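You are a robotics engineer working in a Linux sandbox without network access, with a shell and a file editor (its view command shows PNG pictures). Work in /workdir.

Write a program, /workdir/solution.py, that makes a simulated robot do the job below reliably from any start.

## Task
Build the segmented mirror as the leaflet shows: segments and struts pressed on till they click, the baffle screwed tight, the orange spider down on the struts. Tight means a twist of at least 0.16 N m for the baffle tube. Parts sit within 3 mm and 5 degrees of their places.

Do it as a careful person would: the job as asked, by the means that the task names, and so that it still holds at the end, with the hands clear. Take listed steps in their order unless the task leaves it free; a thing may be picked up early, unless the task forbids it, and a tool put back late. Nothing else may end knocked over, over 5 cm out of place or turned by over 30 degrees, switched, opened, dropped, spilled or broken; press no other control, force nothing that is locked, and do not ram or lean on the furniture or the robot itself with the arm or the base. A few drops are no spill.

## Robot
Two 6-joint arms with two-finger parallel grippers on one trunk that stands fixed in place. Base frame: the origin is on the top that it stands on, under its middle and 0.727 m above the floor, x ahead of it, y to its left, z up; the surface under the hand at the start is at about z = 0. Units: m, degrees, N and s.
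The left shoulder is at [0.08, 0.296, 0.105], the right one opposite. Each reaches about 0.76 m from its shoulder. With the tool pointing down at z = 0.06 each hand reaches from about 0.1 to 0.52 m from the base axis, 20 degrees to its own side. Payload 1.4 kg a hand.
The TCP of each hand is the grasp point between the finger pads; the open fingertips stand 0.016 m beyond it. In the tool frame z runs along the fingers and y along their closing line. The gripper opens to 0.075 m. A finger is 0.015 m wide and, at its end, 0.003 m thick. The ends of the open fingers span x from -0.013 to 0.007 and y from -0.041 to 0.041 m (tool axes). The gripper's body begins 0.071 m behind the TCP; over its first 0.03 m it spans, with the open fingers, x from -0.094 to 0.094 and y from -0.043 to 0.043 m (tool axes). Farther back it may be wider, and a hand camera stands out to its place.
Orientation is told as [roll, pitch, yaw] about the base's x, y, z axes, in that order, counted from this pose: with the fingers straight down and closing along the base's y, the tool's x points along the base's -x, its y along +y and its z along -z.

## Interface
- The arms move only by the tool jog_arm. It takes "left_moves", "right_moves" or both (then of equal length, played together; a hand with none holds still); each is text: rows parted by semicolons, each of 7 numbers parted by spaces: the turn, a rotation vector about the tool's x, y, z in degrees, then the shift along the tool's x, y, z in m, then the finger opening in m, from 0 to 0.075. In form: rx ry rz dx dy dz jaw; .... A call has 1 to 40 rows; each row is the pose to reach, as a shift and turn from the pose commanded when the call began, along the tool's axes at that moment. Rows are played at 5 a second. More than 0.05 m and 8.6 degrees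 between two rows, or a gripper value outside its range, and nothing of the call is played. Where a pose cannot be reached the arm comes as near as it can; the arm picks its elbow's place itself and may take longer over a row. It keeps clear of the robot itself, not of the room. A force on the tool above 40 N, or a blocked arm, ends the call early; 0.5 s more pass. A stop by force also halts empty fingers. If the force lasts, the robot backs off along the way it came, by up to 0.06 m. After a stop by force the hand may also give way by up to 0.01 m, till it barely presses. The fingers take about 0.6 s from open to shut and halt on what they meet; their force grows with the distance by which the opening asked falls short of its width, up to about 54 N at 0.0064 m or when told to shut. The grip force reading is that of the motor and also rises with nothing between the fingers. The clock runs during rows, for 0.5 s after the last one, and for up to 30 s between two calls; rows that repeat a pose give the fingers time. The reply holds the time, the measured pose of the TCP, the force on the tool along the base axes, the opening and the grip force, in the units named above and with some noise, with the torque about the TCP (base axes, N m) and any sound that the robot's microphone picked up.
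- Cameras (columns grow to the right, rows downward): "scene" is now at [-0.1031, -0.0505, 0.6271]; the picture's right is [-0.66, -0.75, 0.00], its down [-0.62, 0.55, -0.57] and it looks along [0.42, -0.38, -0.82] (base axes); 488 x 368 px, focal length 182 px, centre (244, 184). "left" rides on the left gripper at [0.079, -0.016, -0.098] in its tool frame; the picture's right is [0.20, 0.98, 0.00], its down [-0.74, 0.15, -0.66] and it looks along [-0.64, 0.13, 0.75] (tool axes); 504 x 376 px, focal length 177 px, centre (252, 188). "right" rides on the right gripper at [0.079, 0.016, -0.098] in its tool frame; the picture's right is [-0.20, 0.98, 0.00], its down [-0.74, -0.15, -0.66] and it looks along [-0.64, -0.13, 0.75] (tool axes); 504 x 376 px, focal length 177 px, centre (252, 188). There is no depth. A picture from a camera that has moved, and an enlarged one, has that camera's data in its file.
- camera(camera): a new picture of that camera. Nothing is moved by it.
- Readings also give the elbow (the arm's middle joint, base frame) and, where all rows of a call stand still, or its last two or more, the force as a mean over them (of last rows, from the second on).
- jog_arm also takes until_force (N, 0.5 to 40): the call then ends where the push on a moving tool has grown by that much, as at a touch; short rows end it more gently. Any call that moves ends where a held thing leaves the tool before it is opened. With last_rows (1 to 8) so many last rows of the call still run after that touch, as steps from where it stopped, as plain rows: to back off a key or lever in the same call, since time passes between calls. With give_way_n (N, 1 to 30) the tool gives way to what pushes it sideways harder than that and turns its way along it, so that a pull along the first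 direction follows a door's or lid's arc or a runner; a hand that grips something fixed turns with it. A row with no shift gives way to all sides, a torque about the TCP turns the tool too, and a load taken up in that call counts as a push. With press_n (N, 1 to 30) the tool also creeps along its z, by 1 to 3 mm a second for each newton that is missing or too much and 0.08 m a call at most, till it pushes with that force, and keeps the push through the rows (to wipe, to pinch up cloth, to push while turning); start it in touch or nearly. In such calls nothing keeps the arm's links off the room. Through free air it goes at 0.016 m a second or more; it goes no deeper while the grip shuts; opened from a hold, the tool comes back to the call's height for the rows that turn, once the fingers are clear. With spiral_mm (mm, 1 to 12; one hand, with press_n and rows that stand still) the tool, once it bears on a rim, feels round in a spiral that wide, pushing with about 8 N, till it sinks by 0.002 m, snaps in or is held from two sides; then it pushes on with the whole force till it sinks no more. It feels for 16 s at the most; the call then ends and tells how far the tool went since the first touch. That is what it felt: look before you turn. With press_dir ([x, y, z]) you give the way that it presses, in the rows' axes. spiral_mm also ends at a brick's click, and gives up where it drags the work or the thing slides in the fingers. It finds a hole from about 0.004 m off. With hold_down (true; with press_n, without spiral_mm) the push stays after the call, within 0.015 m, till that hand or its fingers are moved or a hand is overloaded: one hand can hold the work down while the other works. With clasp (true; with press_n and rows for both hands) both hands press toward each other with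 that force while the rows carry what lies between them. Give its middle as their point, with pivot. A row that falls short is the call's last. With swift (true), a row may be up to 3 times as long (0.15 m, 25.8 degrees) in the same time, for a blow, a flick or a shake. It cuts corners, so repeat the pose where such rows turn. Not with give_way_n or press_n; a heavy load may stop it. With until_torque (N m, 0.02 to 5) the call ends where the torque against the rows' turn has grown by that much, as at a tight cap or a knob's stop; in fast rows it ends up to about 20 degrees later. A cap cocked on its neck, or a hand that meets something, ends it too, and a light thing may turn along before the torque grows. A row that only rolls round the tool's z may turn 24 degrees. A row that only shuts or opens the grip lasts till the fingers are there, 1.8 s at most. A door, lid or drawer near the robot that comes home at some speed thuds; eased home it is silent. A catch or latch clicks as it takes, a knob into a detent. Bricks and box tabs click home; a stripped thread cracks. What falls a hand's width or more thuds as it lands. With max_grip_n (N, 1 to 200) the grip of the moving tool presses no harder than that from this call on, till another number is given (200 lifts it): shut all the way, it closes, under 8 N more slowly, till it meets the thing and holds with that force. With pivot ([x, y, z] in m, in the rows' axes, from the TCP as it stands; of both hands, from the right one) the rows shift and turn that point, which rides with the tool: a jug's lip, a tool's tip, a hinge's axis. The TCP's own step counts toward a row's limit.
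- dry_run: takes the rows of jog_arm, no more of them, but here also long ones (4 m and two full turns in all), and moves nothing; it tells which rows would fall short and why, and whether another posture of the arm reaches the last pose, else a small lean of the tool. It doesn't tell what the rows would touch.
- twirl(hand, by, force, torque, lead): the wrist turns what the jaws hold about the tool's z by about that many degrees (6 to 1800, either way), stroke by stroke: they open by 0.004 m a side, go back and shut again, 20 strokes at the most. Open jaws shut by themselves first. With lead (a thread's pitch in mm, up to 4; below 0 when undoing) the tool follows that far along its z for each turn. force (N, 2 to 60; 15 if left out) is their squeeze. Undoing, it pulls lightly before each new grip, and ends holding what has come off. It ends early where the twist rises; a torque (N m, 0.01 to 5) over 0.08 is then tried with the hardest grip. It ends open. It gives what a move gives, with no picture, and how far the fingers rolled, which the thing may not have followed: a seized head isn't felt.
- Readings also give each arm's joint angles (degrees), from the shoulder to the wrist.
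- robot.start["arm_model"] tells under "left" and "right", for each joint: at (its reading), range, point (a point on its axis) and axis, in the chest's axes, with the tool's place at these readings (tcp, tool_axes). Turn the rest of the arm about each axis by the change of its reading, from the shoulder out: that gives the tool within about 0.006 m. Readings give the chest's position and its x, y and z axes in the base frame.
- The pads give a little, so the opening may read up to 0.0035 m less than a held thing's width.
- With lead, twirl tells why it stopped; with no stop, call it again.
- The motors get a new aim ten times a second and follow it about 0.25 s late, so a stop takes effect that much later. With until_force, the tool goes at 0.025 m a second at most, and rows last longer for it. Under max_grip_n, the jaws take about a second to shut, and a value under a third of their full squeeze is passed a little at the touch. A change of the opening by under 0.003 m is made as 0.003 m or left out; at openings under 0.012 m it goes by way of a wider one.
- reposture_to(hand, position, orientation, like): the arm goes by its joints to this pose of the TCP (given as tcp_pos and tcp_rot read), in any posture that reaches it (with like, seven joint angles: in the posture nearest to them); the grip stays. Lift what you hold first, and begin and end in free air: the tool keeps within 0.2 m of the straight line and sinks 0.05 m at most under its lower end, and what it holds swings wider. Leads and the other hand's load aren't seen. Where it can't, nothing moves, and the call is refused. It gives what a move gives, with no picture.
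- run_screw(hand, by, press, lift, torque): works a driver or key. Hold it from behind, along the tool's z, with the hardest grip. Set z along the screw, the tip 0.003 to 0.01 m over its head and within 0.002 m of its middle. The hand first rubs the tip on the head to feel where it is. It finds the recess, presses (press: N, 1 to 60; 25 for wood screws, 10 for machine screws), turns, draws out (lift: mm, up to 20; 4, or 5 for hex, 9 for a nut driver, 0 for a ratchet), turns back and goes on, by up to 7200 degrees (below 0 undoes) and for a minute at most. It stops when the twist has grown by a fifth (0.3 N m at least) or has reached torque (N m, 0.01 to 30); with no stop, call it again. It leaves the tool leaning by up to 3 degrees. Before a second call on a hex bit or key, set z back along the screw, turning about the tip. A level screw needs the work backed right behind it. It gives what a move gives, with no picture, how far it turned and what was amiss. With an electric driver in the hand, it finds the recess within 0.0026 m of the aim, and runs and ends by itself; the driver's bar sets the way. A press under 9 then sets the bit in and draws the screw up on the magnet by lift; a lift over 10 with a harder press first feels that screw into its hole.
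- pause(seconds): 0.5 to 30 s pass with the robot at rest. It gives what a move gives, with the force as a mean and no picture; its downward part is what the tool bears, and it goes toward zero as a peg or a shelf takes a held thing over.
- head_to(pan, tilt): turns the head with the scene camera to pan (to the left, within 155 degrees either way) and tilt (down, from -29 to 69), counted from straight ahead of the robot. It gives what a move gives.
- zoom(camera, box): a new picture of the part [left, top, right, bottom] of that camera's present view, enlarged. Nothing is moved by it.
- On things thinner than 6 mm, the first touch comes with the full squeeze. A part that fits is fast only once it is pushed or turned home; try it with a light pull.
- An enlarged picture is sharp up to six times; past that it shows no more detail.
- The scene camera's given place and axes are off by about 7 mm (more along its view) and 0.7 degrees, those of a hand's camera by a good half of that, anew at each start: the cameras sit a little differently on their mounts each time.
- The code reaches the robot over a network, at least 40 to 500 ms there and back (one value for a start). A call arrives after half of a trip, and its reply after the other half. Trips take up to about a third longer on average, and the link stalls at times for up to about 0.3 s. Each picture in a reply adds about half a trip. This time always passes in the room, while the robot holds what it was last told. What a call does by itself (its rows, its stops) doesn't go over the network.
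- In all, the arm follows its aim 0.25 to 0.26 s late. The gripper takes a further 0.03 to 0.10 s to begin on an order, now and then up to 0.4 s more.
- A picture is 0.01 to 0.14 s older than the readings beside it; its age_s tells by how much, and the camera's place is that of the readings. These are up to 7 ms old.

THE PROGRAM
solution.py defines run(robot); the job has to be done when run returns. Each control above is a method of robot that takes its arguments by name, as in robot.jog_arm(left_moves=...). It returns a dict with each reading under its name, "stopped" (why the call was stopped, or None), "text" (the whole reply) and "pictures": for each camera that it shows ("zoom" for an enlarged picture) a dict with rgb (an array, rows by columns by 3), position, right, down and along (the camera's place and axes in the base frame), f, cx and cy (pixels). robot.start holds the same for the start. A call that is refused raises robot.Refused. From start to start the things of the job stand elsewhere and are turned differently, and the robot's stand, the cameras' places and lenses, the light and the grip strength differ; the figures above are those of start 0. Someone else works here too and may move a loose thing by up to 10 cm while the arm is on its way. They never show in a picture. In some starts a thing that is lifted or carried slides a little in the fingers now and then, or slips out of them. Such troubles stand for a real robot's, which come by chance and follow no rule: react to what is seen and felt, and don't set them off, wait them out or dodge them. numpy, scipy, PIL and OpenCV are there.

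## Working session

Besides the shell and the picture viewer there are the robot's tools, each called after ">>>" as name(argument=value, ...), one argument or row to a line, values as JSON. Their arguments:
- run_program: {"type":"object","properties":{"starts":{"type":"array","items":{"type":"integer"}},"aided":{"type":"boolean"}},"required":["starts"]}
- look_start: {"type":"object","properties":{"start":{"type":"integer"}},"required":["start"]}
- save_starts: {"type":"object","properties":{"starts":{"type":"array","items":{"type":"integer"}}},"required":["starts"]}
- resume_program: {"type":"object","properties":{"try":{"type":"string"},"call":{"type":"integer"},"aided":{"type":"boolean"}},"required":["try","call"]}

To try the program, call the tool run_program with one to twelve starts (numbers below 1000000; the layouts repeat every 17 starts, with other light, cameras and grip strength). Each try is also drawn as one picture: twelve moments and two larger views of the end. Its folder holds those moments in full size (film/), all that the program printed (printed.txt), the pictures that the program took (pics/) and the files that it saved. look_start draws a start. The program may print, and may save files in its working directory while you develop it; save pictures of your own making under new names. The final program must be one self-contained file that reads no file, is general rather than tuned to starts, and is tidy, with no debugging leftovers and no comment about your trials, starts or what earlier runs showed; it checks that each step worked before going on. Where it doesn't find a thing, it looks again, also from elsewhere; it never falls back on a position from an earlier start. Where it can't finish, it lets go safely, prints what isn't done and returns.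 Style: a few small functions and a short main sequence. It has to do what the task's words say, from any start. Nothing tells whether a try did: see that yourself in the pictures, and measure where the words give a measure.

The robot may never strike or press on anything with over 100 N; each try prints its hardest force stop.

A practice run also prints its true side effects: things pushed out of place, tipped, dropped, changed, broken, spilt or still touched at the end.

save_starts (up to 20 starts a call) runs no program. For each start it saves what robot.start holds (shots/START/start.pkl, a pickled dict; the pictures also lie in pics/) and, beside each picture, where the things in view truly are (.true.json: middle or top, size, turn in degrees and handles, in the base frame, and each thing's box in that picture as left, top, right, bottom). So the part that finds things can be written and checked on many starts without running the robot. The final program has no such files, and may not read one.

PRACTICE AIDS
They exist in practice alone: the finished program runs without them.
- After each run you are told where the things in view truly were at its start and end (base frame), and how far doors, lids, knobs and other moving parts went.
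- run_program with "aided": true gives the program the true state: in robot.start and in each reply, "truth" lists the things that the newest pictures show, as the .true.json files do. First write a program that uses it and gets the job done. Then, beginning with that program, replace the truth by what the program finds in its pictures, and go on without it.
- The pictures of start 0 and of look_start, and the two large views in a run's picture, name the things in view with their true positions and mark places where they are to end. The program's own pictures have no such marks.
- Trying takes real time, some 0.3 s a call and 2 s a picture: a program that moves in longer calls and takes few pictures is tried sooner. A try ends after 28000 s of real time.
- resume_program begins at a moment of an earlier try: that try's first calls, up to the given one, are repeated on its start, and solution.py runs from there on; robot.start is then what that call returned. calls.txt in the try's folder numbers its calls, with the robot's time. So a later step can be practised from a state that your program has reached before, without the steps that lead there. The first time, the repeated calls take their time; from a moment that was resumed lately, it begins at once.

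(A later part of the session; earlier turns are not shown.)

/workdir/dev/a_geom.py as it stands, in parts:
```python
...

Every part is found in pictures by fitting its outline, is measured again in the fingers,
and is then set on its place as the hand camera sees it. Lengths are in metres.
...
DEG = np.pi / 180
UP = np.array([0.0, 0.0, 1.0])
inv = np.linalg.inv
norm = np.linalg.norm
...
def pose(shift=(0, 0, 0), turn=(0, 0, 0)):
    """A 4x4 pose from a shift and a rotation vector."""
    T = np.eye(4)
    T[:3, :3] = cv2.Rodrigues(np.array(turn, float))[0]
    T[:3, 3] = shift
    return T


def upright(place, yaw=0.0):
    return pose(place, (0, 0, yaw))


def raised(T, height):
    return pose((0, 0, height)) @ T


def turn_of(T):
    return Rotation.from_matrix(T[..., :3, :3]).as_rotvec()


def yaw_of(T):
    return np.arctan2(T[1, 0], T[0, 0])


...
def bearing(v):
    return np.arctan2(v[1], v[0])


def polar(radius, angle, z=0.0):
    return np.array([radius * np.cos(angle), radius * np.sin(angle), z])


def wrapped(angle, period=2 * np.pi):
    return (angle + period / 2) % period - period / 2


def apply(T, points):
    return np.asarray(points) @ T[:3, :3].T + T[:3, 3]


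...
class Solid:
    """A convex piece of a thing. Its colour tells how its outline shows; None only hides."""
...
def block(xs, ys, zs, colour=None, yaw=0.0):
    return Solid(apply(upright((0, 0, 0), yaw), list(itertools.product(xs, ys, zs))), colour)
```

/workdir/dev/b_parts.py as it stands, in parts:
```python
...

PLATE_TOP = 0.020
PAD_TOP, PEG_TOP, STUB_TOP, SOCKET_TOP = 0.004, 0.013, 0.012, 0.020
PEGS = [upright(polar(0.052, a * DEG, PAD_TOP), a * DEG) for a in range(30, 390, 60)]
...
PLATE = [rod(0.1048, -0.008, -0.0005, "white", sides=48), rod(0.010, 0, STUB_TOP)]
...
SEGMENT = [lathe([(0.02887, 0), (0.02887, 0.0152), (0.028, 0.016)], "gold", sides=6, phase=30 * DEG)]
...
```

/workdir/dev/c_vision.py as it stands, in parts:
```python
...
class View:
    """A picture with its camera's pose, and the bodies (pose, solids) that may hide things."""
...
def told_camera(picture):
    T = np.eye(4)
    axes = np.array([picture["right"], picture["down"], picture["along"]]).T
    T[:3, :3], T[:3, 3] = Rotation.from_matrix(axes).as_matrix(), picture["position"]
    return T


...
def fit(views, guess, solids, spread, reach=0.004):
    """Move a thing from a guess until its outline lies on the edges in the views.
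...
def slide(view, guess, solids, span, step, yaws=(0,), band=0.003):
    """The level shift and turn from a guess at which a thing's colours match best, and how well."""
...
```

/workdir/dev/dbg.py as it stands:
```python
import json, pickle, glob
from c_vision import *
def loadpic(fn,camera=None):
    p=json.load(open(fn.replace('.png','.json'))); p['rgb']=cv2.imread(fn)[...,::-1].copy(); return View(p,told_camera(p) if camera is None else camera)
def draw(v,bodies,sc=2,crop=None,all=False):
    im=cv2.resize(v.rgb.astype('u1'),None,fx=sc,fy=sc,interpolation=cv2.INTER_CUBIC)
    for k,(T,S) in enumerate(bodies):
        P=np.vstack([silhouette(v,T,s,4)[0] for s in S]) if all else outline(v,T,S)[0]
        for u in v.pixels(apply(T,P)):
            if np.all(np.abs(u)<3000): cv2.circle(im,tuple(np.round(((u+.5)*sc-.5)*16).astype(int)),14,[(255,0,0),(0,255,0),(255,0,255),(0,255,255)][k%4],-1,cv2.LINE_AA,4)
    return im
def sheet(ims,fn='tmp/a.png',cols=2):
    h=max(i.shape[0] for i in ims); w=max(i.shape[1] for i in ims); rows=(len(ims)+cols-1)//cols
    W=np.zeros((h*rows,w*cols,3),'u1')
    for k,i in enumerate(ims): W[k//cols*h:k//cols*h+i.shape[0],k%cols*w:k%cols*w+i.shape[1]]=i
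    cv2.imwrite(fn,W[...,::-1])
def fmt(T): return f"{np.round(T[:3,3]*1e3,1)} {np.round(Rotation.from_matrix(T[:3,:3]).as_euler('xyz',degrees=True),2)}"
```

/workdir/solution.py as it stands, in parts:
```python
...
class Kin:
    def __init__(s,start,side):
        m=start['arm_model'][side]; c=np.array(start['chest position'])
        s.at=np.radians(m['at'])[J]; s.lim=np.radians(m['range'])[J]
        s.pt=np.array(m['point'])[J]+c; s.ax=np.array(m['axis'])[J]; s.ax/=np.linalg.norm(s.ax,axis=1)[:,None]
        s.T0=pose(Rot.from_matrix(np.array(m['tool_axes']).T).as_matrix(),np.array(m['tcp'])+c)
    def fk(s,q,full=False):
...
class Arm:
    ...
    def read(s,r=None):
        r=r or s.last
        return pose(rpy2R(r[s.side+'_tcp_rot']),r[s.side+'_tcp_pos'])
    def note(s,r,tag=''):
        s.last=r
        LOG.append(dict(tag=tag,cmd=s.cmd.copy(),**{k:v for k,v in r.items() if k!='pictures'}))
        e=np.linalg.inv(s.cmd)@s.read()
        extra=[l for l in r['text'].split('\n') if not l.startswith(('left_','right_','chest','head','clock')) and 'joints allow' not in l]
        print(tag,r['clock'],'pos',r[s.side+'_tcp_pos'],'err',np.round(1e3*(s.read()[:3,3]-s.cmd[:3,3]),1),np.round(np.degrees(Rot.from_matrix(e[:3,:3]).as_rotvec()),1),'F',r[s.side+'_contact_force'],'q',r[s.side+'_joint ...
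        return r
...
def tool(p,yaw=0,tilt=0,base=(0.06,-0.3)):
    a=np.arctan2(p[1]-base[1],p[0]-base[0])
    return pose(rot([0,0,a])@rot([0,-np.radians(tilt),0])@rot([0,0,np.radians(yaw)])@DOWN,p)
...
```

View /workdir/tmp/a.png

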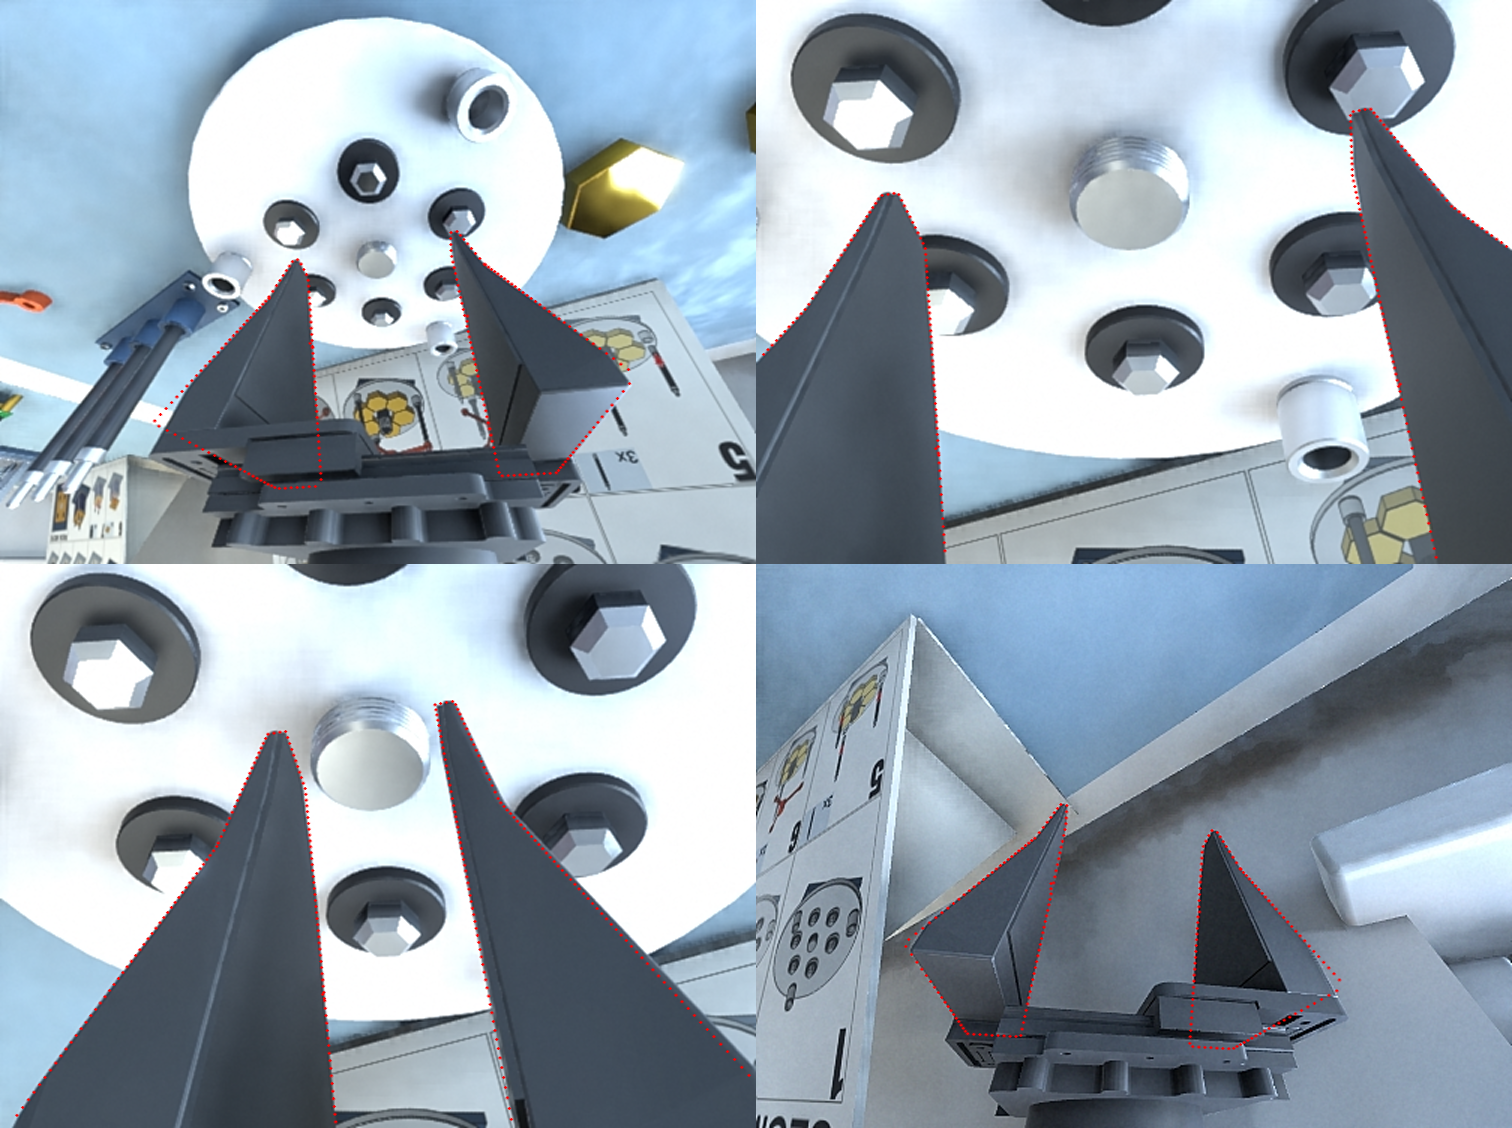

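```bash
cd /workdir; cat > dev/d_arm.py <<'E'
from c_vision import *  #dev
from b_parts import *  #dev


# ---------------------------------------------------------------- the arm

OPEN = 0.075
JOINTS = [0, 1, 3, 4, 5, 6]
POINTING_DOWN = pose(turn=(0, np.pi, 0))


class Trouble(Exception):
    """A step did not work out."""


def finger_level(height, jaw, side):
    """The corners of a finger's cross-section at a height above its tip."""
    thick = np.interp(height, [0, 0.027, 0.076], [0.0029, 0.007, 0.0259])
    return [(x, side * (jaw / 2 + y), 0.014 - height)
            for x in (0.0055 + 0.031 * height, -0.0068 - 0.86 * height)
            for y in (0.043 * height - 0.0002, thick)]


def hand_solids(jaw, colour=None):
    pieces = [(0, 0.027, colour), (0.027, 0.055, colour), (0.055, 0.082, None)]
    fingers = [Solid(finger_level(a, jaw, side) + finger_level(b, jaw, side), c)
               for side in (1, -1) for a, b, c in pieces]
    return fingers + [block((-0.094, 0.012), (-0.055, 0.055), (-0.17, -0.06))]


def chain_of_balls(a, b, radius, count):
    return [(*p, radius) for p in np.linspace(a, b, count)]


def hand_balls(jaw, camera):
    """Balls (x, y, z, radius) that fill the hand, in the tool's axes."""
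    balls = chain_of_balls((-0.044, 0, -0.11), (-0.044, 0, -0.17), 0.033, 3)
    balls += chain_of_balls((-0.02, camera[1], -0.11), camera + (0, 0, -0.008), 0.009, 7)
    balls += [(*(camera + (0.005, 0, -0.006)), 0.019)]
    for y in (-0.036, -0.012, 0.012, 0.036):
        balls += chain_of_balls((-0.078, y, -0.082), (-0.004, y, -0.082), 0.018, 5)
    for side, height in itertools.product((1, -1), (0.002, 0.01, 0.019, 0.03, 0.043, 0.057, 0.072)):
        corners = np.array(finger_level(height, jaw, side))
        radius = abs(corners[1, 1] - corners[0, 1]) / 2 + 0.0005
        front, back = corners[:2].mean(0) - (radius / 2, 0, 0), corners[2:].mean(0) + (radius, 0, 0)
        balls += chain_of_balls(front, back, radius, 3 + int(height / 0.015))
    return np.array(balls)


class Chain:
    """The kinematics of one arm, for many postures at once."""

    def __init__(self, start, side):
        model, chest = start["arm_model"][side], np.array(start["chest position"])
        self.rest, self.limits = np.radians(model["at"])[JOINTS], np.radians(model["range"])[JOINTS]
        self.points, axes = np.array(model["point"])[JOINTS] + chest, np.array(model["axis"])[JOINTS]
        self.axes = axes / norm(axes, axis=1)[:, None]
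        self.home = pose(model["tcp"] + chest, Rotation.from_matrix(model["tool_axes"]).inv().as_rotvec())
        self.base = self.points[0] * (1, 1, 0)

    def frames(self, q):
        """The tool's poses, and the joints' points and axes."""
        q = np.atleast_2d(q)
        R, shift, points, axes = np.tile(np.eye(3), (len(q), 1, 1)), np.zeros((len(q), 3)), [], []
        for point, axis, angle in zip(self.points, self.axes, (q - self.rest).T[:, :, None, None]):
            points.append(R @ point + shift)
            axes.append(R @ axis)
            K = np.cross(np.eye(3), axis)
            R = R @ (np.eye(3) + np.sin(angle) * K + (1 - np.cos(angle)) * K @ K)
            shift = points[-1] - R @ point
        T = np.tile(np.eye(4), (len(q), 1, 1))
        T[:, :3, :3], T[:, :3, 3] = R, shift
        return T @ self.home, np.stack(points, 1), np.stack(axes, 1)

    def solve(self, goals, seed=None):
        """Postures for the poses, and whether each pose is reached."""
        goals = np.reshape(goals, (-1, 4, 4))
        q = np.tile(np.radians([0, 15, 100, 45, 90, 0]) if seed is None else seed, (len(goals), 1))
        if seed is None:
            wrist = goals[:, :3] @ (-0.044, 0, -0.17, 1) - self.base
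            way = np.arctan2(wrist[:, 1], wrist[:, 0]) - bearing(self.points[2 + 1] - self.base)
            q[:, 0] = self.rest[0] + way * self.axes[0, 2]
        for _ in range(30):
            T, points, axes = self.frames(q)
            miss = np.c_[goals[:, :3, 3] - T[:, :3, 3], 0.1 * turn_of(goals @ inv(T))]
            if abs(miss).max() < 1e-6:
                break
            slope = np.concatenate([np.cross(axes, T[:, None, :3, 3] - points), 0.1 * axes], 2)
            step = np.linalg.solve(slope @ slope.swapaxes(1, 2) + 1e-5 * np.eye(6), slope @ miss[..., None])
            q = q + step[..., 0] / np.maximum(1, abs(step).max(1) / 0.5)
        return q, norm(miss, axis=1) < 2e-4

    def burden(self, q):
        """The torque of the arm's own weight on each joint."""
        _, points, axes = self.frames(q)
        load = np.zeros(points.shape[:2])
        for joint, mass, centre in ((1, 1.4, points[:, 1:3].mean(1)), (2, 1.0, points[:, 2:4].mean(1)),
                                    (3, 0.5, points[:, 4]), (5, 0.9, points[:, 5] - 0.03 * axes[:, 5] * self.axes[5, 2])):
            moment = np.cross(centre[:, None] - points[:, :joint + 1], -9.8 * mass * UP)
            load[:, :joint + 1] += (moment * axes[:, :joint + 1]).sum(2)
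        return load


class Arm:
    """One arm, moved by where its tool truly is: its readings are put right by what it has seen."""

    def __init__(self, robot, side):
        self.robot, self.side, self.chain = robot, side, Chain(robot.start, side)
        self.error, self.sightings = np.zeros(18), []
        self.q, self.jaw = self.chain.rest, OPEN
        self.note(robot.start)
        self.aim = self.read
        self.told_mount = self.mount = inv(self.read) @ told_camera(robot.start["pictures"][side])

    def note(self, reply):
        self.reply = reply
        turn = Rotation.from_euler("xyz", reply[self.side + "_tcp_rot"], degrees=True).as_rotvec()
        self.read = pose(reply[self.side + "_tcp_pos"], turn) @ POINTING_DOWN
        self.width = reply[self.side + "_gripper_width"]
        self.force = np.array(reply[self.side + "_contact_force"])
        self.take_posture(self.read, np.radians(reply[self.side + "_joint angles"])[JOINTS])
        return reply

    def take_posture(self, read, seed):
        self.read_q = self.chain.solve(read, seed)[0][0]
        self.q = self.read_q + self.offsets(self.read_q)[0]
        self.tool = self.chain.frames(self.q)[0][0]

    def offsets(self, q, error=None):
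        """How far the joints truly stand from their readings."""
        error = self.error if error is None else error
        return error[:6] + error[6:12] * self.chain.burden(q)

    def motor_angles(self, q):
        return q - self.offsets(q - self.offsets(q))

    def reaches(self, goals, seed=None):
        """Postures for the poses, and whether each lies well within the joints' ranges."""
        q, ok = self.chain.solve(goals, seed)
        room = abs(self.motor_angles(q) - self.chain.limits.mean(1)) - np.ptp(self.chain.limits, axis=1) / 2
        return q, ok & (room.max(1) < -2 * DEG) & (q[:, 2] > 22 * DEG)

    def calibrate(self, plate):
        """Fit the joints' errors and the backplate's pose to all sightings of the backplate."""
        q, seen = (np.array(column) for column in zip(*self.sightings))
        doubt = np.r_[np.array([0.7, 1.5, 1.5, 3, 3, 3, 0.1, 0.15, 0.2, 0.5, 0.5, 0.1]) * DEG,
                      [0.001] * 3, [0.4 * DEG] * 3]

        def misfit(x):
            error = x[:18] * doubt
            cameras = self.chain.frames(q + self.offsets(q, error))[0] @ pose(error[12:15], error[15:]) @ self.mount
            miss = inv(placed(x)) @ cameras @ seen
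            return np.r_[miss[:, :3, 3].ravel() / 0.0007, turn_of(miss).ravel() / (0.25 * DEG), x[:18]]

        placed = lambda x: upright(np.r_[plate[:2, 3] + 0.01 * x[18:20], PLATE_TOP], yaw_of(plate) + 0.01 * x[20])
        x = least_squares(misfit, np.r_[self.error / doubt, 0, 0, 0], loss="soft_l1", f_scale=3, max_nfev=12).x
        self.error = x[:18] * doubt
        self.take_posture(self.read, self.read_q)
        return placed(x)

    def camera(self):
        return self.tool @ pose(self.error[12:15], self.error[15:]) @ self.mount

    def send(self, aims, **options):
        """Play commanded poses as rows; tell whether they were played to the end."""
        for first in range(0, len(aims), 40):
            part = aims[first:first + 40]
            rows = [np.r_[turn_of(T) / DEG, T[:3, 3], self.jaw] for T in inv(self.aim) @ part]
            text = ";".join(" ".join(f"{value:.5f}" for value in row) for row in rows)
            reply = self.note(self.robot.jog_arm(**{self.side + "_moves": text}, **options))
            short = bool(reply["stopped"]) or "out of reach" in reply["text"]
            lag = inv(part[-1]) @ self.read
            lost = short or "press_n" in options or norm(lag[:3, 3]) > 0.007 or norm(turn_of(lag)) > 2 * DEG
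            self.aim = self.read if lost else part[-1]
            if short:
                return False
        return True

    def follow(self, postures, pace=1.0):
        """Go through the postures, starting and stopping gently."""
        line = np.vstack([np.linspace(a, b, 25) for a, b in zip([self.q, *postures], postures)])
        T = self.chain.frames(line)[0]
        hops = inv(T[:-1]) @ T[1:]
        effort = np.maximum(norm(hops[:, :3, 3], axis=1) / 0.03, norm(turn_of(hops), axis=1) / (6 * DEG))
        run = np.r_[0, np.cumsum(effort / pace + 1e-9)]
        count = int(run[-1]) + 3
        speeds = np.minimum(np.minimum(np.arange(count) + 1, np.arange(count, 0, -1)), 3)
        marks = np.cumsum(np.r_[speeds, 0]) / speeds.sum() * run[-1]
        q = np.array([np.interp(marks, run, joint) for joint in line.T]).T
        return self.send(self.chain.frames(self.motor_angles(q))[0])

    def line(self, goal, count=6):
        """Postures along the straight way to a pose."""
        hop = inv(self.tool) @ goal
        shares = np.arange(1, count + 1) / count
        return self.chain.solve([self.tool @ pose(s * hop[:3, 3], s * turn_of(hop)) for s in shares], self.q)[0]

    def shift(self, goal, pace=0.5):
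        return self.follow(self.line(goal), pace)

    def settle(self, goal, point=(0, 0, 0), within=0.0005):
        """Work off the joints' friction until a point that rides with the tool is where it should be."""
        for _ in range(8):
            miss = inv(self.tool) @ goal
            shift, turn = apply(miss, point) - point, turn_of(miss)
            if norm(shift) < within and norm(turn) < 0.5 * DEG:
                break
            turn = turn * (norm(turn) > 0.35 * DEG)
            step = pose(point + shift, turn) @ pose(np.negative(point))
            self.send([self.aim @ step] * 2)

    def grip(self, jaw, **options):
        self.jaw = jaw
        return self.send([self.aim] * 3, **options)

    def look(self, box=None, bodies=()):
        """A picture from the hand camera, of a box of its whole view if one is given."""
        if box is None:
            picture = self.robot.camera(camera=self.side)["pictures"][self.side]
        else:
            picture = self.robot.zoom(camera=self.side, box=box)["pictures"]["zoom"]
        self.take_posture(told_camera(picture) @ inv(self.told_mount), self.read_q)
        return View(picture, self.camera(), [(self.tool, hand_solids(self.width)), *bodies])


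def grasp_pose(tip, heading, tilt=0.0):
    """The tool's pose with the middle of its fingertips at a point, leaning out along a heading."""
    return upright(tip, heading) @ pose(turn=(0, -tilt, 0)) @ POINTING_DOWN @ pose((0.0006, 0, -0.014))
E
sed -i 's/^PLATE_TOP = 0.020/PLATE_TOP = 0.028/' dev/b_parts.py
cat > dev/build.py <<'E'
import sys, re
out=[]
for f in sys.argv[1:]:
    out.append(''.join(l for l in open(f) if not l.rstrip().endswith('#dev')).strip('\n'))
open('/workdir/solution.py','w').write('\n\n\n'.join(out)+'\n')
E
cat > dev/z_log.py <<'E'
import pickle, sys, time
LOG=[]
def fmt(T): return f"{np.round(T[:3,3]*1e3,1)} {np.round(Rotation.from_matrix(T[:3,:3]).as_euler('xyz',degrees=True),2)}"
np.set_printoptions(suppress=True,linewidth=200)
_note=Arm.note
def note(self,reply):
    r=_note(self,reply)
    extra=[l for l in r['text'].split('\n') if not l.startswith(('left_','right_','chest','head','clock')) and 'joints allow' not in l]
    if VERB or extra: print('   .',r['clock'],'tool',fmt(self.tool@POINTING_DOWN),'F',self.force,'w',self.width,r[self.side+'_finger_force'],extra)
    return r
Arm.note=note; VERB=True
_look=Arm.look
def look(self,*a,**k):
    v=_look(self,*a,**k); LOG.append(dict(rgb=v.rgb.astype('u1'),f=v.f,centre=v.centre,camera=v.camera,tool=self.tool,read_q=self.read_q,width=self.width,clock=self.reply['clock'])); return v
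Arm.look=look
def save(**k): pickle.dump(dict(views=LOG,**k),open('log.pkl','wb'))
def truth(robot,name):
    return [t for t in robot.camera(camera='scene')['truth'] if t['name']==name]
E
cat > tmp/e.py <<'E'
def calib(a,plate):
    h=bearing(plate[:3,3]-a.chain.base)
    a.follow(a.reaches(grasp_pose(a.chain.base+polar(0.22,h,0.13),h,10*DEG))[0])
    for i,(back,z,yaw,tilt) in enumerate([(0.01,0.075,0,0),(0,0.075,70,0),(0,0.075,-70,0),(-0.02,0.1,0,30),(0.07,0.06,0,0)]):
        a.follow(a.reaches(grasp_pose(plate[:3,3]*(1,1,0)-polar(back,h,-z),h+yaw*DEG,tilt*DEG))[0])
        if i==0:
            v=a.look([168,120,336,246]); v.bodies=[]; v.camera=a.mount; F=hand_solids(a.width,'dark')
            s,T=max((slide(v,pose((0,0,dz)),F,0.012,0.0015,band=0.001) for dz in np.arange(-0.012,0.013,0.003)),key=lambda b:b[0])
            f=fit([v],T,F,[.004]*3+[1e-5]*3,0.002); print('fingers',s,fmt(f.pose),f.share); a.mount=inv(f.pose)@a.mount
        v=a.look()
        s,T=max((slide(v,raised(plate,dz),PLATE,0.024 if i==0 else 0.012,0.002,np.arange(-6,7,3)*DEG) for dz in (-0.012,0,0.012)),key=lambda b:b[0])
        f=fit([v],T,PLATE,[.01]*3+[.05]*3,0.006); f=fit([v],f.pose,PLATE,[.01]*3+[.05]*3,0.002); print('plate',s,fmt(f.pose),f.share,f.count)
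        a.sightings.append((a.read_q,inv(v.camera)@f.pose)); plate=a.calibrate(plate); print(fmt(plate),np.round(a.error[:12]/DEG,2),a.error[12:]*1e3)
    return plate
def run(robot):
    a=Arm(robot,'right')
    plate=calib(a,upright((0.34,-0.182,PLATE_TOP),45.4*DEG))
    seg=upright((0.219,0.014,0),-151*DEG); h=bearing(seg[:3,3]-a.chain.base)
    head=lambda seg: h+wrapped(yaw_of(seg)+30*DEG-h,60*DEG)
    G=lambda seg: grasp_pose(seg[:3,3]+(0,0,0.006),head(seg))
    a.follow(a.reaches(raised(G(seg),0.06))[0]); a.shift(raised(G(seg),0.025))
    v=a.look([126,40,378,228]); s,T=slide(v,seg,SEGMENT,0.016,0.002); f=fit([v],T,SEGMENT,[.01,.01,.005,.005,.005,.1]); print('seg',s,fmt(f.pose),f.share); seg=f.pose
    a.grip(0.064); a.shift(G(seg)); a.settle(G(seg))
    v=a.look([126,60,378,248]); f=fit([v],seg,SEGMENT,[.003]*3+[.03]*3); print('seg',fmt(f.pose),f.share,fmt(inv(a.tool)@f.pose))
    a.grip(0)
    v=a.look([126,60,378,248]); f=fit([v],seg,SEGMENT,[.003]*3+[.03]*3); print('seg',fmt(f.pose),f.share,fmt(inv(a.tool)@f.pose)); H=inv(a.tool)@f.pose
    a.shift(raised(a.tool,0.06))
    v=a.look([126,60,378,248]); f=fit([v],a.tool@H,SEGMENT,[.003]*3+[.03]*3); H=inv(a.tool)@f.pose; print('held',f.share,fmt(H))
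    peg=PEGS[1]
    opts=[peg@upright((0,0,0),k*60*DEG) for k in range(6)]
    h=bearing(plate[:3,3]-a.chain.base)
    opts=[o for o in opts if abs((inv(peg)@o@inv(H))[0,1])>0.9]
    seat=min(opts,key=lambda o:abs(wrapped(yaw_of(plate@o@inv(H)@POINTING_DOWN)-h)))
    a.follow(a.reaches(raised(plate@seat@inv(H),0.03))[0])
    for up in (0.014,0.014):
        v=a.look([84,0,420,251]); f=fit([v],a.tool@H,SEGMENT,[.003]*3+[.03]*3,0.002); H=inv(a.tool)@f.pose; print('held',f.share,fmt(H)); v.bodies.append((f.pose,SEGMENT))
        f=fit([v],plate,PLATE,[.003]*3+[.005]*3); print('plate',fmt(f.pose),f.share,f.count); P=f.pose; print(' rel',fmt(inv(P@seat)@a.tool@H))
        goal=raised(P@seat@inv(H),up); a.shift(goal); a.settle(goal,H[:3,3])
    for k in range(10):
        a.send([raised(a.aim,-0.002)]*2); print(' rel',fmt(inv(P@seat)@a.tool@H))
        if k in (3,5): a.look([84,0,420,251])
    a.send([a.aim]*15,press_n=25); print(' rel',fmt(inv(P@seat)@a.tool@H))
    v=a.look([84,0,420,251])
    a.grip(0.058); a.shift(raised(a.tool,0.04)); v=a.look([84,0,420,251])
    P=fit([v],plate,PLATE,[.003]*3+[.005]*3).pose; f=fit([v],P@seat,SEGMENT,[.003]*3+[.03]*3); print('final',fmt(inv(P@seat)@f.pose),f.share)
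    print(truth(robot,'mirror segment'))
    save(error=a.error,mount=a.mount,plate=plate)
E
python3 dev/build.py dev/a_geom.py dev/b_parts.py dev/c_vision.py dev/d_arm.py dev/z_log.py tmp/e.py
python3 - <<'E'
import sys; sys.path.insert(0,'/workdir/dev')
from dbg import *; from d_arm import *
class R: pass
for s,side in ((1,'right'),(5,'left')):
    r=R(); r.start=pickle.load(open(f'/workdir/shots/{s}/start.pkl','rb')); a=Arm(r,side)
    print(a.q/DEG,fmt(a.tool@POINTING_DOWN),a.chain.burden(a.q),a.chain.frames(a.q)[2][0,5],a.chain.axes[5])
    q,ok=a.reaches([grasp_pose(a.chain.base+polar(0.3,h,0.05),h+y,t) for h,y,t in ((0,0,0),(1.5,1.7,0),(-2,-1.7,0),(1,0,0.6),(1,1.5,0.4))]); print(q/DEG,ok)
    print(len(hand_balls(0.06,a.mount[:3,3])))
E
```

```text
[-59.01240229   1.32751727 101.73495323  76.58164386  90.56920519
 -58.61216461] [ 158.6 -540.3  131.9] [-0.6  0.3 -0.4] [[ 0.00000000e+00  5.08680309e+00  4.89880799e+00  2.03400656e-01
  -5.49576882e-03  1.13502415e-18]] [-0.00532271 -0.01045362 -0.99993119] [-0.00560015 -0.01070029 -0.99992707]
[[-5.64879778e-03  1.69181191e+01  9.90229299e+01  6.40603782e+01
   9.00004317e+01 -1.95505077e-03]
 [ 9.42499568e+01  7.22649134e+00  1.10895565e+02  6.18774693e+01
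   9.00002469e+01 -8.90928438e+01]
 [-1.22907864e+02  7.22425124e+00  1.10898110e+02  6.18792814e+01
   8.99985322e+01  8.90902142e+01]
 [ 5.72882463e+01 -1.50063915e+01  1.36209010e+02  2.44213406e+01
   8.99970915e+01 -2.80629369e-03]
 [ 5.15034770e+01  7.67876131e+00  1.09761658e+02  6.32920610e+01
   6.70929779e+01 -9.18801914e+01]] [ True  True  True  True  True]
97
[ 0.27566325 24.79199125 72.45900602 82.73653981 89.69820395  0.5764722 ] [397.3 297.1 132.9] [-0.3 -0.   0.3] [[ 0.00000000e+00  8.22328569e+00  4.86069151e+00  1.92965115e-01
   3.10166404e-03 -6.57813728e-19]] [-6.68197663e-05  5.23404630e-03  9.99986300e-01] [4.99993178e-04 5.19992905e-03 9.99986355e-01]
[[ 6.01208381e-03  1.69256282e+01  9.90046879e+01  6.40603317e+01
   8.99981397e+01  6.79100281e-03]
 [-9.42756351e+01  7.23657836e+00  1.10870769e+02  6.18854976e+01
   9.00002375e+01  8.90716381e+01]
 [ 1.22904323e+02  7.19929067e+00  1.10913116e+02  6.18803052e+01
   8.99959090e+01 -8.90892826e+01]
 [-5.72866095e+01 -1.50187984e+01  1.36181537e+02  2.44504424e+01
   9.00037394e+01  8.21674177e-03]
 [-5.15326986e+01  7.68354440e+00  1.09733829e+02  6.32974889e+01
   1.12907791e+02  9.18544477e+01]] [ True  True  True  True  True]
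97
```

```bash
cd /workdir && ls . dev tmp runs && cat dev/a_geom.py dev/b_parts.py
```

```text
.:
dev
pics
runs
shots
solution.py
start0
tmp

dev:
a_geom.py
b_parts.py
ba.py
build.py
c_vision.py
cal0.py
d_arm.py
dbg.py
exp_base.py
fingerba.py
kin.py
vis0.py
z_log.py

runs:
002_start1
003_start1
004_start1
005_start1

tmp:
a.png
b.png
ba.pkl
e.py
f.py
g.py
grid.py
init.py
m0.png
m1.png
m2.png
m3.png
m4.png
m5.png
mont.py
reach.py
t.py
top.py
"""Builds the segmented mirror with the arm that stands nearest to its backplate.

Every part is found in pictures by fitting its outline, is measured again in the fingers,
and is then set on its place as the hand camera sees it. Lengths are in metres.
"""
import itertools
from dataclasses import dataclass

import cv2
import numpy as np
from scipy import ndimage
from scipy.optimize import least_squares
from scipy.spatial import ConvexHull
from scipy.spatial.transform import Rotation

DEG = np.pi / 180
UP = np.array([0.0, 0.0, 1.0])
inv = np.linalg.inv
norm = np.linalg.norm


# ---------------------------------------------------------------- poses

def pose(shift=(0, 0, 0), turn=(0, 0, 0)):
    """A 4x4 pose from a shift and a rotation vector."""
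    T = np.eye(4)
    T[:3, :3] = cv2.Rodrigues(np.array(turn, float))[0]
    T[:3, 3] = shift
    return T


def upright(place, yaw=0.0):
    return pose(place, (0, 0, yaw))


def raised(T, height):
    return pose((0, 0, height)) @ T


def turn_of(T):
    return Rotation.from_matrix(T[..., :3, :3]).as_rotvec()


def yaw_of(T):
    return np.arctan2(T[1, 0], T[0, 0])


def tilt_of(T):
    return np.arccos(np.clip(T[2, 2], -1, 1))


def bearing(v):
    return np.arctan2(v[1], v[0])


def polar(radius, angle, z=0.0):
    return np.array([radius * np.cos(angle), radius * np.sin(angle), z])


def wrapped(angle, period=2 * np.pi):
    return (angle + period / 2) % period - period / 2


def apply(T, points):
    return np.asarray(points) @ T[:3, :3].T + T[:3, 3]


def apart(A, B):
    """The level distance between two poses."""
    return norm(A[:2, 3] - B[:2, 3])


# ---------------------------------------------------------------- shapes

class Solid:
    """A convex piece of a thing. Its colour tells how its outline shows; None only hides."""

    def __init__(self, corners, colour=None):
        self.corners, self.colour = np.array(corners, float), colour
        self.planes = np.unique(ConvexHull(self.corners).equations.round(7), axis=0)

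    def depth(self, origin, rays):
        """How far along each ray the solid begins; infinite where it is missed."""
        slope = rays @ self.planes[:, :3].T
        reach = -(self.planes[:, :3] @ origin + self.planes[:, 3]) / (slope + 1e-12)
        enter = np.where(slope < 0, reach, 0).max(1)
        return np.where(enter < np.where(slope >= 0, reach, np.inf).min(1), enter, np.inf)


def lathe(profile, colour=None, at=(0, 0, 0), sides=24, phase=0.0):
    """A solid round a vertical axis, from (radius, height) pairs."""
    angles = phase + np.arange(sides) * 2 * np.pi / sides
    return Solid([polar(r, a, z) + at for r, z in profile for a in angles], colour)


def rod(radius, bottom, top, colour=None, **more):
    return lathe([(radius, bottom), (radius, top)], colour, **more)


def block(xs, ys, zs, colour=None, yaw=0.0):
    return Solid(apply(upright((0, 0, 0), yaw), list(itertools.product(xs, ys, zs))), colour)
from a_geom import *  #dev


# ---------------------------------------------------------------- the kit

PLATE_TOP = 0.028
PAD_TOP, PEG_TOP, STUB_TOP, SOCKET_TOP = 0.004, 0.013, 0.012, 0.020
PEGS = [upright(polar(0.052, a * DEG, PAD_TOP), a * DEG) for a in range(30, 390, 60)]
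SOCKETS = [upright(polar(0.090, a * DEG)) for a in (0, 120, 240)]
PLATE = [rod(0.1048, -0.008, -0.0005, "white", sides=48), rod(0.010, 0, STUB_TOP)]
for place in (peg[:3, 3] * (1, 1, 0) for peg in PEGS):
    PLATE += [rod(0.0148, 0, 0.0036, "dark", at=place), rod(0.008, 0, PEG_TOP, at=place, sides=6)]
for place in (socket[:3, 3] for socket in SOCKETS):
    PLATE += [rod(0.010, 0, 0.0183, at=place), rod(0.0063, 0.0184, 0.0185, "dark", at=place)]

SEGMENT = [lathe([(0.02887, 0), (0.02887, 0.0152), (0.028, 0.016)], "gold", sides=6, phase=30 * DEG)]
BAFFLE = [lathe([(0.017, 0), (0.017, 0.055), (0.016, 0.056)], "dark")]
STRUT = [rod(0.006, 0, 0.108, "dark"), rod(0.006, 0.108, 0.114), rod(0.003, 0.114, 0.128)]
SPIDER = [lathe([(0.013, 0), (0.013, 0.027), (0.012, 0.028)], "orange")]
for angle in (0, 120 * DEG, 240 * DEG):
    SPIDER += [block((0.012, 0.083), (-0.002, 0.002), (0, 0.008), "orange", angle),
               rod(0.009, 0, 0.008, "orange", at=polar(0.09, angle))]
```

```bash
cd /workdir && cat dev/c_vision.py
```

```text
from a_geom import *  #dev


# ---------------------------------------------------------------- fitting shapes to pictures

class View:
    """A picture with its camera's pose, and the bodies (pose, solids) that may hide things."""

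    def __init__(self, picture, camera, bodies=()):
        self.rgb = np.asarray(picture["rgb"], np.float32)
        self.f, self.centre = picture["f"], np.array([picture["cx"], picture["cy"]]) - 0.5
        self.camera, self.bodies = camera, list(bodies)
        red, green, blue = cv2.split(cv2.GaussianBlur(self.rgb, (0, 0), 0.7))
        self.cues = {"dark": -np.maximum(np.maximum(red, green), blue) / 128,
                     "white": red / 128,
                     "gold": 2 * (red - blue) / (red + blue + 60),
                     "orange": 3 * (red - np.maximum(green, blue)) / (red + green + 60)}

    def pixels(self, points):
        local = (np.asarray(points) - self.camera[:3, 3]) @ self.camera[:3, :3]
        return self.f * local[..., :2] / np.maximum(local[..., 2:], 1e-3) + self.centre

    def rays(self, pixels):
        flat = (pixels - self.centre) / self.f
        return np.c_[flat, np.ones(len(flat))] @ self.camera[:3, :3].T

    def inside(self, pixels, margin=0):
        size = np.array(self.rgb.shape[1::-1]) - 1
        return ((pixels >= margin) & (pixels <= size - margin)).all(-1)

    def cue(self, colour, pixels):
        return ndimage.map_coordinates(self.cues[colour], [pixels[..., 1], pixels[..., 0]],
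                                       order=1, mode="nearest")

    def first_hit(self, pixels, bodies):
        """For each pixel the nearest solid of these bodies (or None), and its depth."""
        rays = self.rays(pixels)
        hit, depth = np.full(len(rays), None), np.full(len(rays), np.inf)
        for T, solids in bodies:
            origin, local = apply(inv(T), self.camera[:3, 3]), rays @ T[:3, :3]
            for solid in solids:
                d = solid.depth(origin, local)
                hit[d < depth], depth = solid, np.minimum(depth, d)
        return hit, depth


def told_camera(picture):
    T = np.eye(4)
    axes = np.array([picture["right"], picture["down"], picture["along"]]).T
    T[:3, :3], T[:3, 3] = Rotation.from_matrix(axes).as_matrix(), picture["position"]
    return T


def silhouette(view, T, solid, spacing):
    """Evenly spaced points of a solid's outline, with their outward directions in the picture."""
    world = apply(T, solid.corners)
    if ((world - view.camera[:3, 3]) @ view.camera[:3, 2]).min() < 0.005:
        return np.zeros((0, 3)), np.zeros((0, 2))
    flat = view.pixels(world)
    loop = cv2.convexHull(flat.astype(np.float32), returnPoints=False)[:, 0]
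    loop = np.r_[loop, loop[0]]
    sides = np.diff(flat[loop], axis=0)
    run = np.r_[0, np.cumsum(norm(sides, axis=1) + 1e-9)]
    marks = np.linspace(0, run[-1], int(np.clip(run[-1] / spacing, 12, 200)), endpoint=False)
    side = np.searchsorted(run, marks, "right") - 1
    share = ((marks - run[side]) / np.diff(run)[side])[:, None]
    points = solid.corners[loop[side]] * (1 - share) + solid.corners[loop[side + 1]] * share
    return points, sides[side][:, ::-1] * (1, -1) / np.diff(run)[side, None]


def outline(view, T, solids, spacing=4, margin=2.0):
    """The part of a thing's outline that should show: points, outward directions, colours."""
    pieces = [(s, *silhouette(view, T, s, spacing)) for s in solids if s.colour]
    owner = np.concatenate([np.full(len(p), s) for s, p, _ in pieces])
    points, out = np.vstack([p[1] for p in pieces]), np.vstack([p[2] for p in pieces])
    world = apply(T, points)
    keep = view.inside(view.pixels(world), 3)
    owner, points, out, world = owner[keep], points[keep], out[keep], world[keep]
    pixels, bodies = view.pixels(world), [(T, solids), *view.bodies]
    within, _ = view.first_hit(pixels - out * min(margin, 1.0), bodies)
    beyond, depth = view.first_hit(pixels + out * margin, bodies)
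    own_depth = (world - view.camera[:3, 3]) @ view.camera[:3, 2]
    colour = np.array([s.colour for s in owner], object)
    behind = np.array([s.colour if s else "" for s in beyond], object)
    keep = (within == owner) & (depth > own_depth - 0.006) & (behind != colour)
    return points[keep], out[keep], colour[keep]


def profiles(view, colours, pixels):
    """The colour cue of each outline point at its own pixels (first axis: the points)."""
    values = np.zeros(pixels.shape[:-1])
    for colour in set(colours):
        values[colours == colour] = view.cue(colour, pixels[colours == colour])
    return values


def edges(view, pixels, out, colours, reach):
    """How far out from each pixel its colour ends, and whether such an edge is there."""
    steps = np.arange(-reach - 1.5, reach + 1.6, 0.5)
    values = profiles(view, colours, pixels[:, None] + steps[:, None] * out[:, None])
    drop = values[:, :-4] - values[:, 4:]
    best = (drop * (1 - 0.4 * (steps[2:-2] / (reach + 0.5)) ** 2)).argmax(1)
    rows = np.arange(len(best))
    best = np.clip(best, 1, drop.shape[1] - 2)
    a, b, c = (drop[rows, best + k] for k in (-1, 0, 1))
    finer = np.clip(0.5 * (c - a) / np.maximum(2 * b - a - c, 1e-6), -1, 1)
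    return steps[2:-2][best] + 0.5 * finer, (b > 0.06) & (b >= np.maximum(a, c) - 0.01)


@dataclass
class Fit:
    pose: np.ndarray
    share: float    # of the outline that should show, the part that lies on an edge
    count: int      # outline points that lie on an edge


def fit(views, guess, solids, spread, reach=0.004):
    """Move a thing from a guess until its outline lies on the edges in the views.

    spread tells how far it may be off, in its own axes: three shifts, then three turns.
    """
    x, spread = np.zeros(6), np.array(spread, float)
    moved = lambda y: guess @ pose(y[:3] * spread[:3], y[3:] * spread[3:])
    for narrowing in (1, 0.7, 0.45, 0.25, 0.1, 0):
        slopes, gaps, scales, expected = [], [], [], 0
        for view in views:
            T = moved(x)
            span = max(2.0, narrowing * reach * view.f / norm(T[:3, 3] - view.camera[:3, 3]))
            points, out, colours = outline(view, T, solids)
            pixels = view.pixels(apply(T, points))
            gap, found = edges(view, pixels, out, colours, span)
            nudged = [view.pixels(apply(moved(x + 0.01 * e), points)) for e in np.eye(6)]
            slopes.append(((np.array(nudged) - pixels) * out).sum(2).T[found] / 0.01)
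            gaps.append(gap[found])
            scales.append(np.full(found.sum(), span / 3))
            expected += len(points)
        slope, gap, scale = np.vstack(slopes), np.concatenate(gaps), np.concatenate(scales)
        step = np.zeros(6)
        for _ in range(6):
            weight = 0.5 / (1 + ((gap - slope @ step) / scale) ** 2) ** 2
            step = np.linalg.solve(slope.T * weight @ slope + np.eye(6), slope.T * weight @ gap - x)
        x += step
    count = int((abs(gap - slope @ step) < 1.2).sum())
    return Fit(moved(x), count / max(expected, 1), count)


def slide(view, guess, solids, span, step, yaws=(0,), band=0.003):
    """The level shift and turn from a guess at which a thing's colours match best, and how well."""
    grid = np.arange(-span, span + 1e-9, step)
    shifts = np.array([(x, y, 0) for x in grid for y in grid])
    band = max(1.5, band * view.f / norm(guess[:3, 3] - view.camera[:3, 3]))
    best = (-np.inf, guess)
    for yaw in yaws:
        T = guess @ upright((0, 0, 0), yaw)
        points, out, colours = outline(view, T, solids, spacing=max(3, band))
        if len(points) < 8:
            continue
        pixels = view.pixels(apply(T, points)[:, None] + shifts)
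        drop = (profiles(view, colours, pixels - band * out[:, None])
                - profiles(view, colours, pixels + band * out[:, None]))
        scores = np.tanh(drop / 0.4).mean(0)
        if scores.max() > best[0]:
            best = (scores.max(), pose(shifts[scores.argmax()]) @ T)
    return best
```

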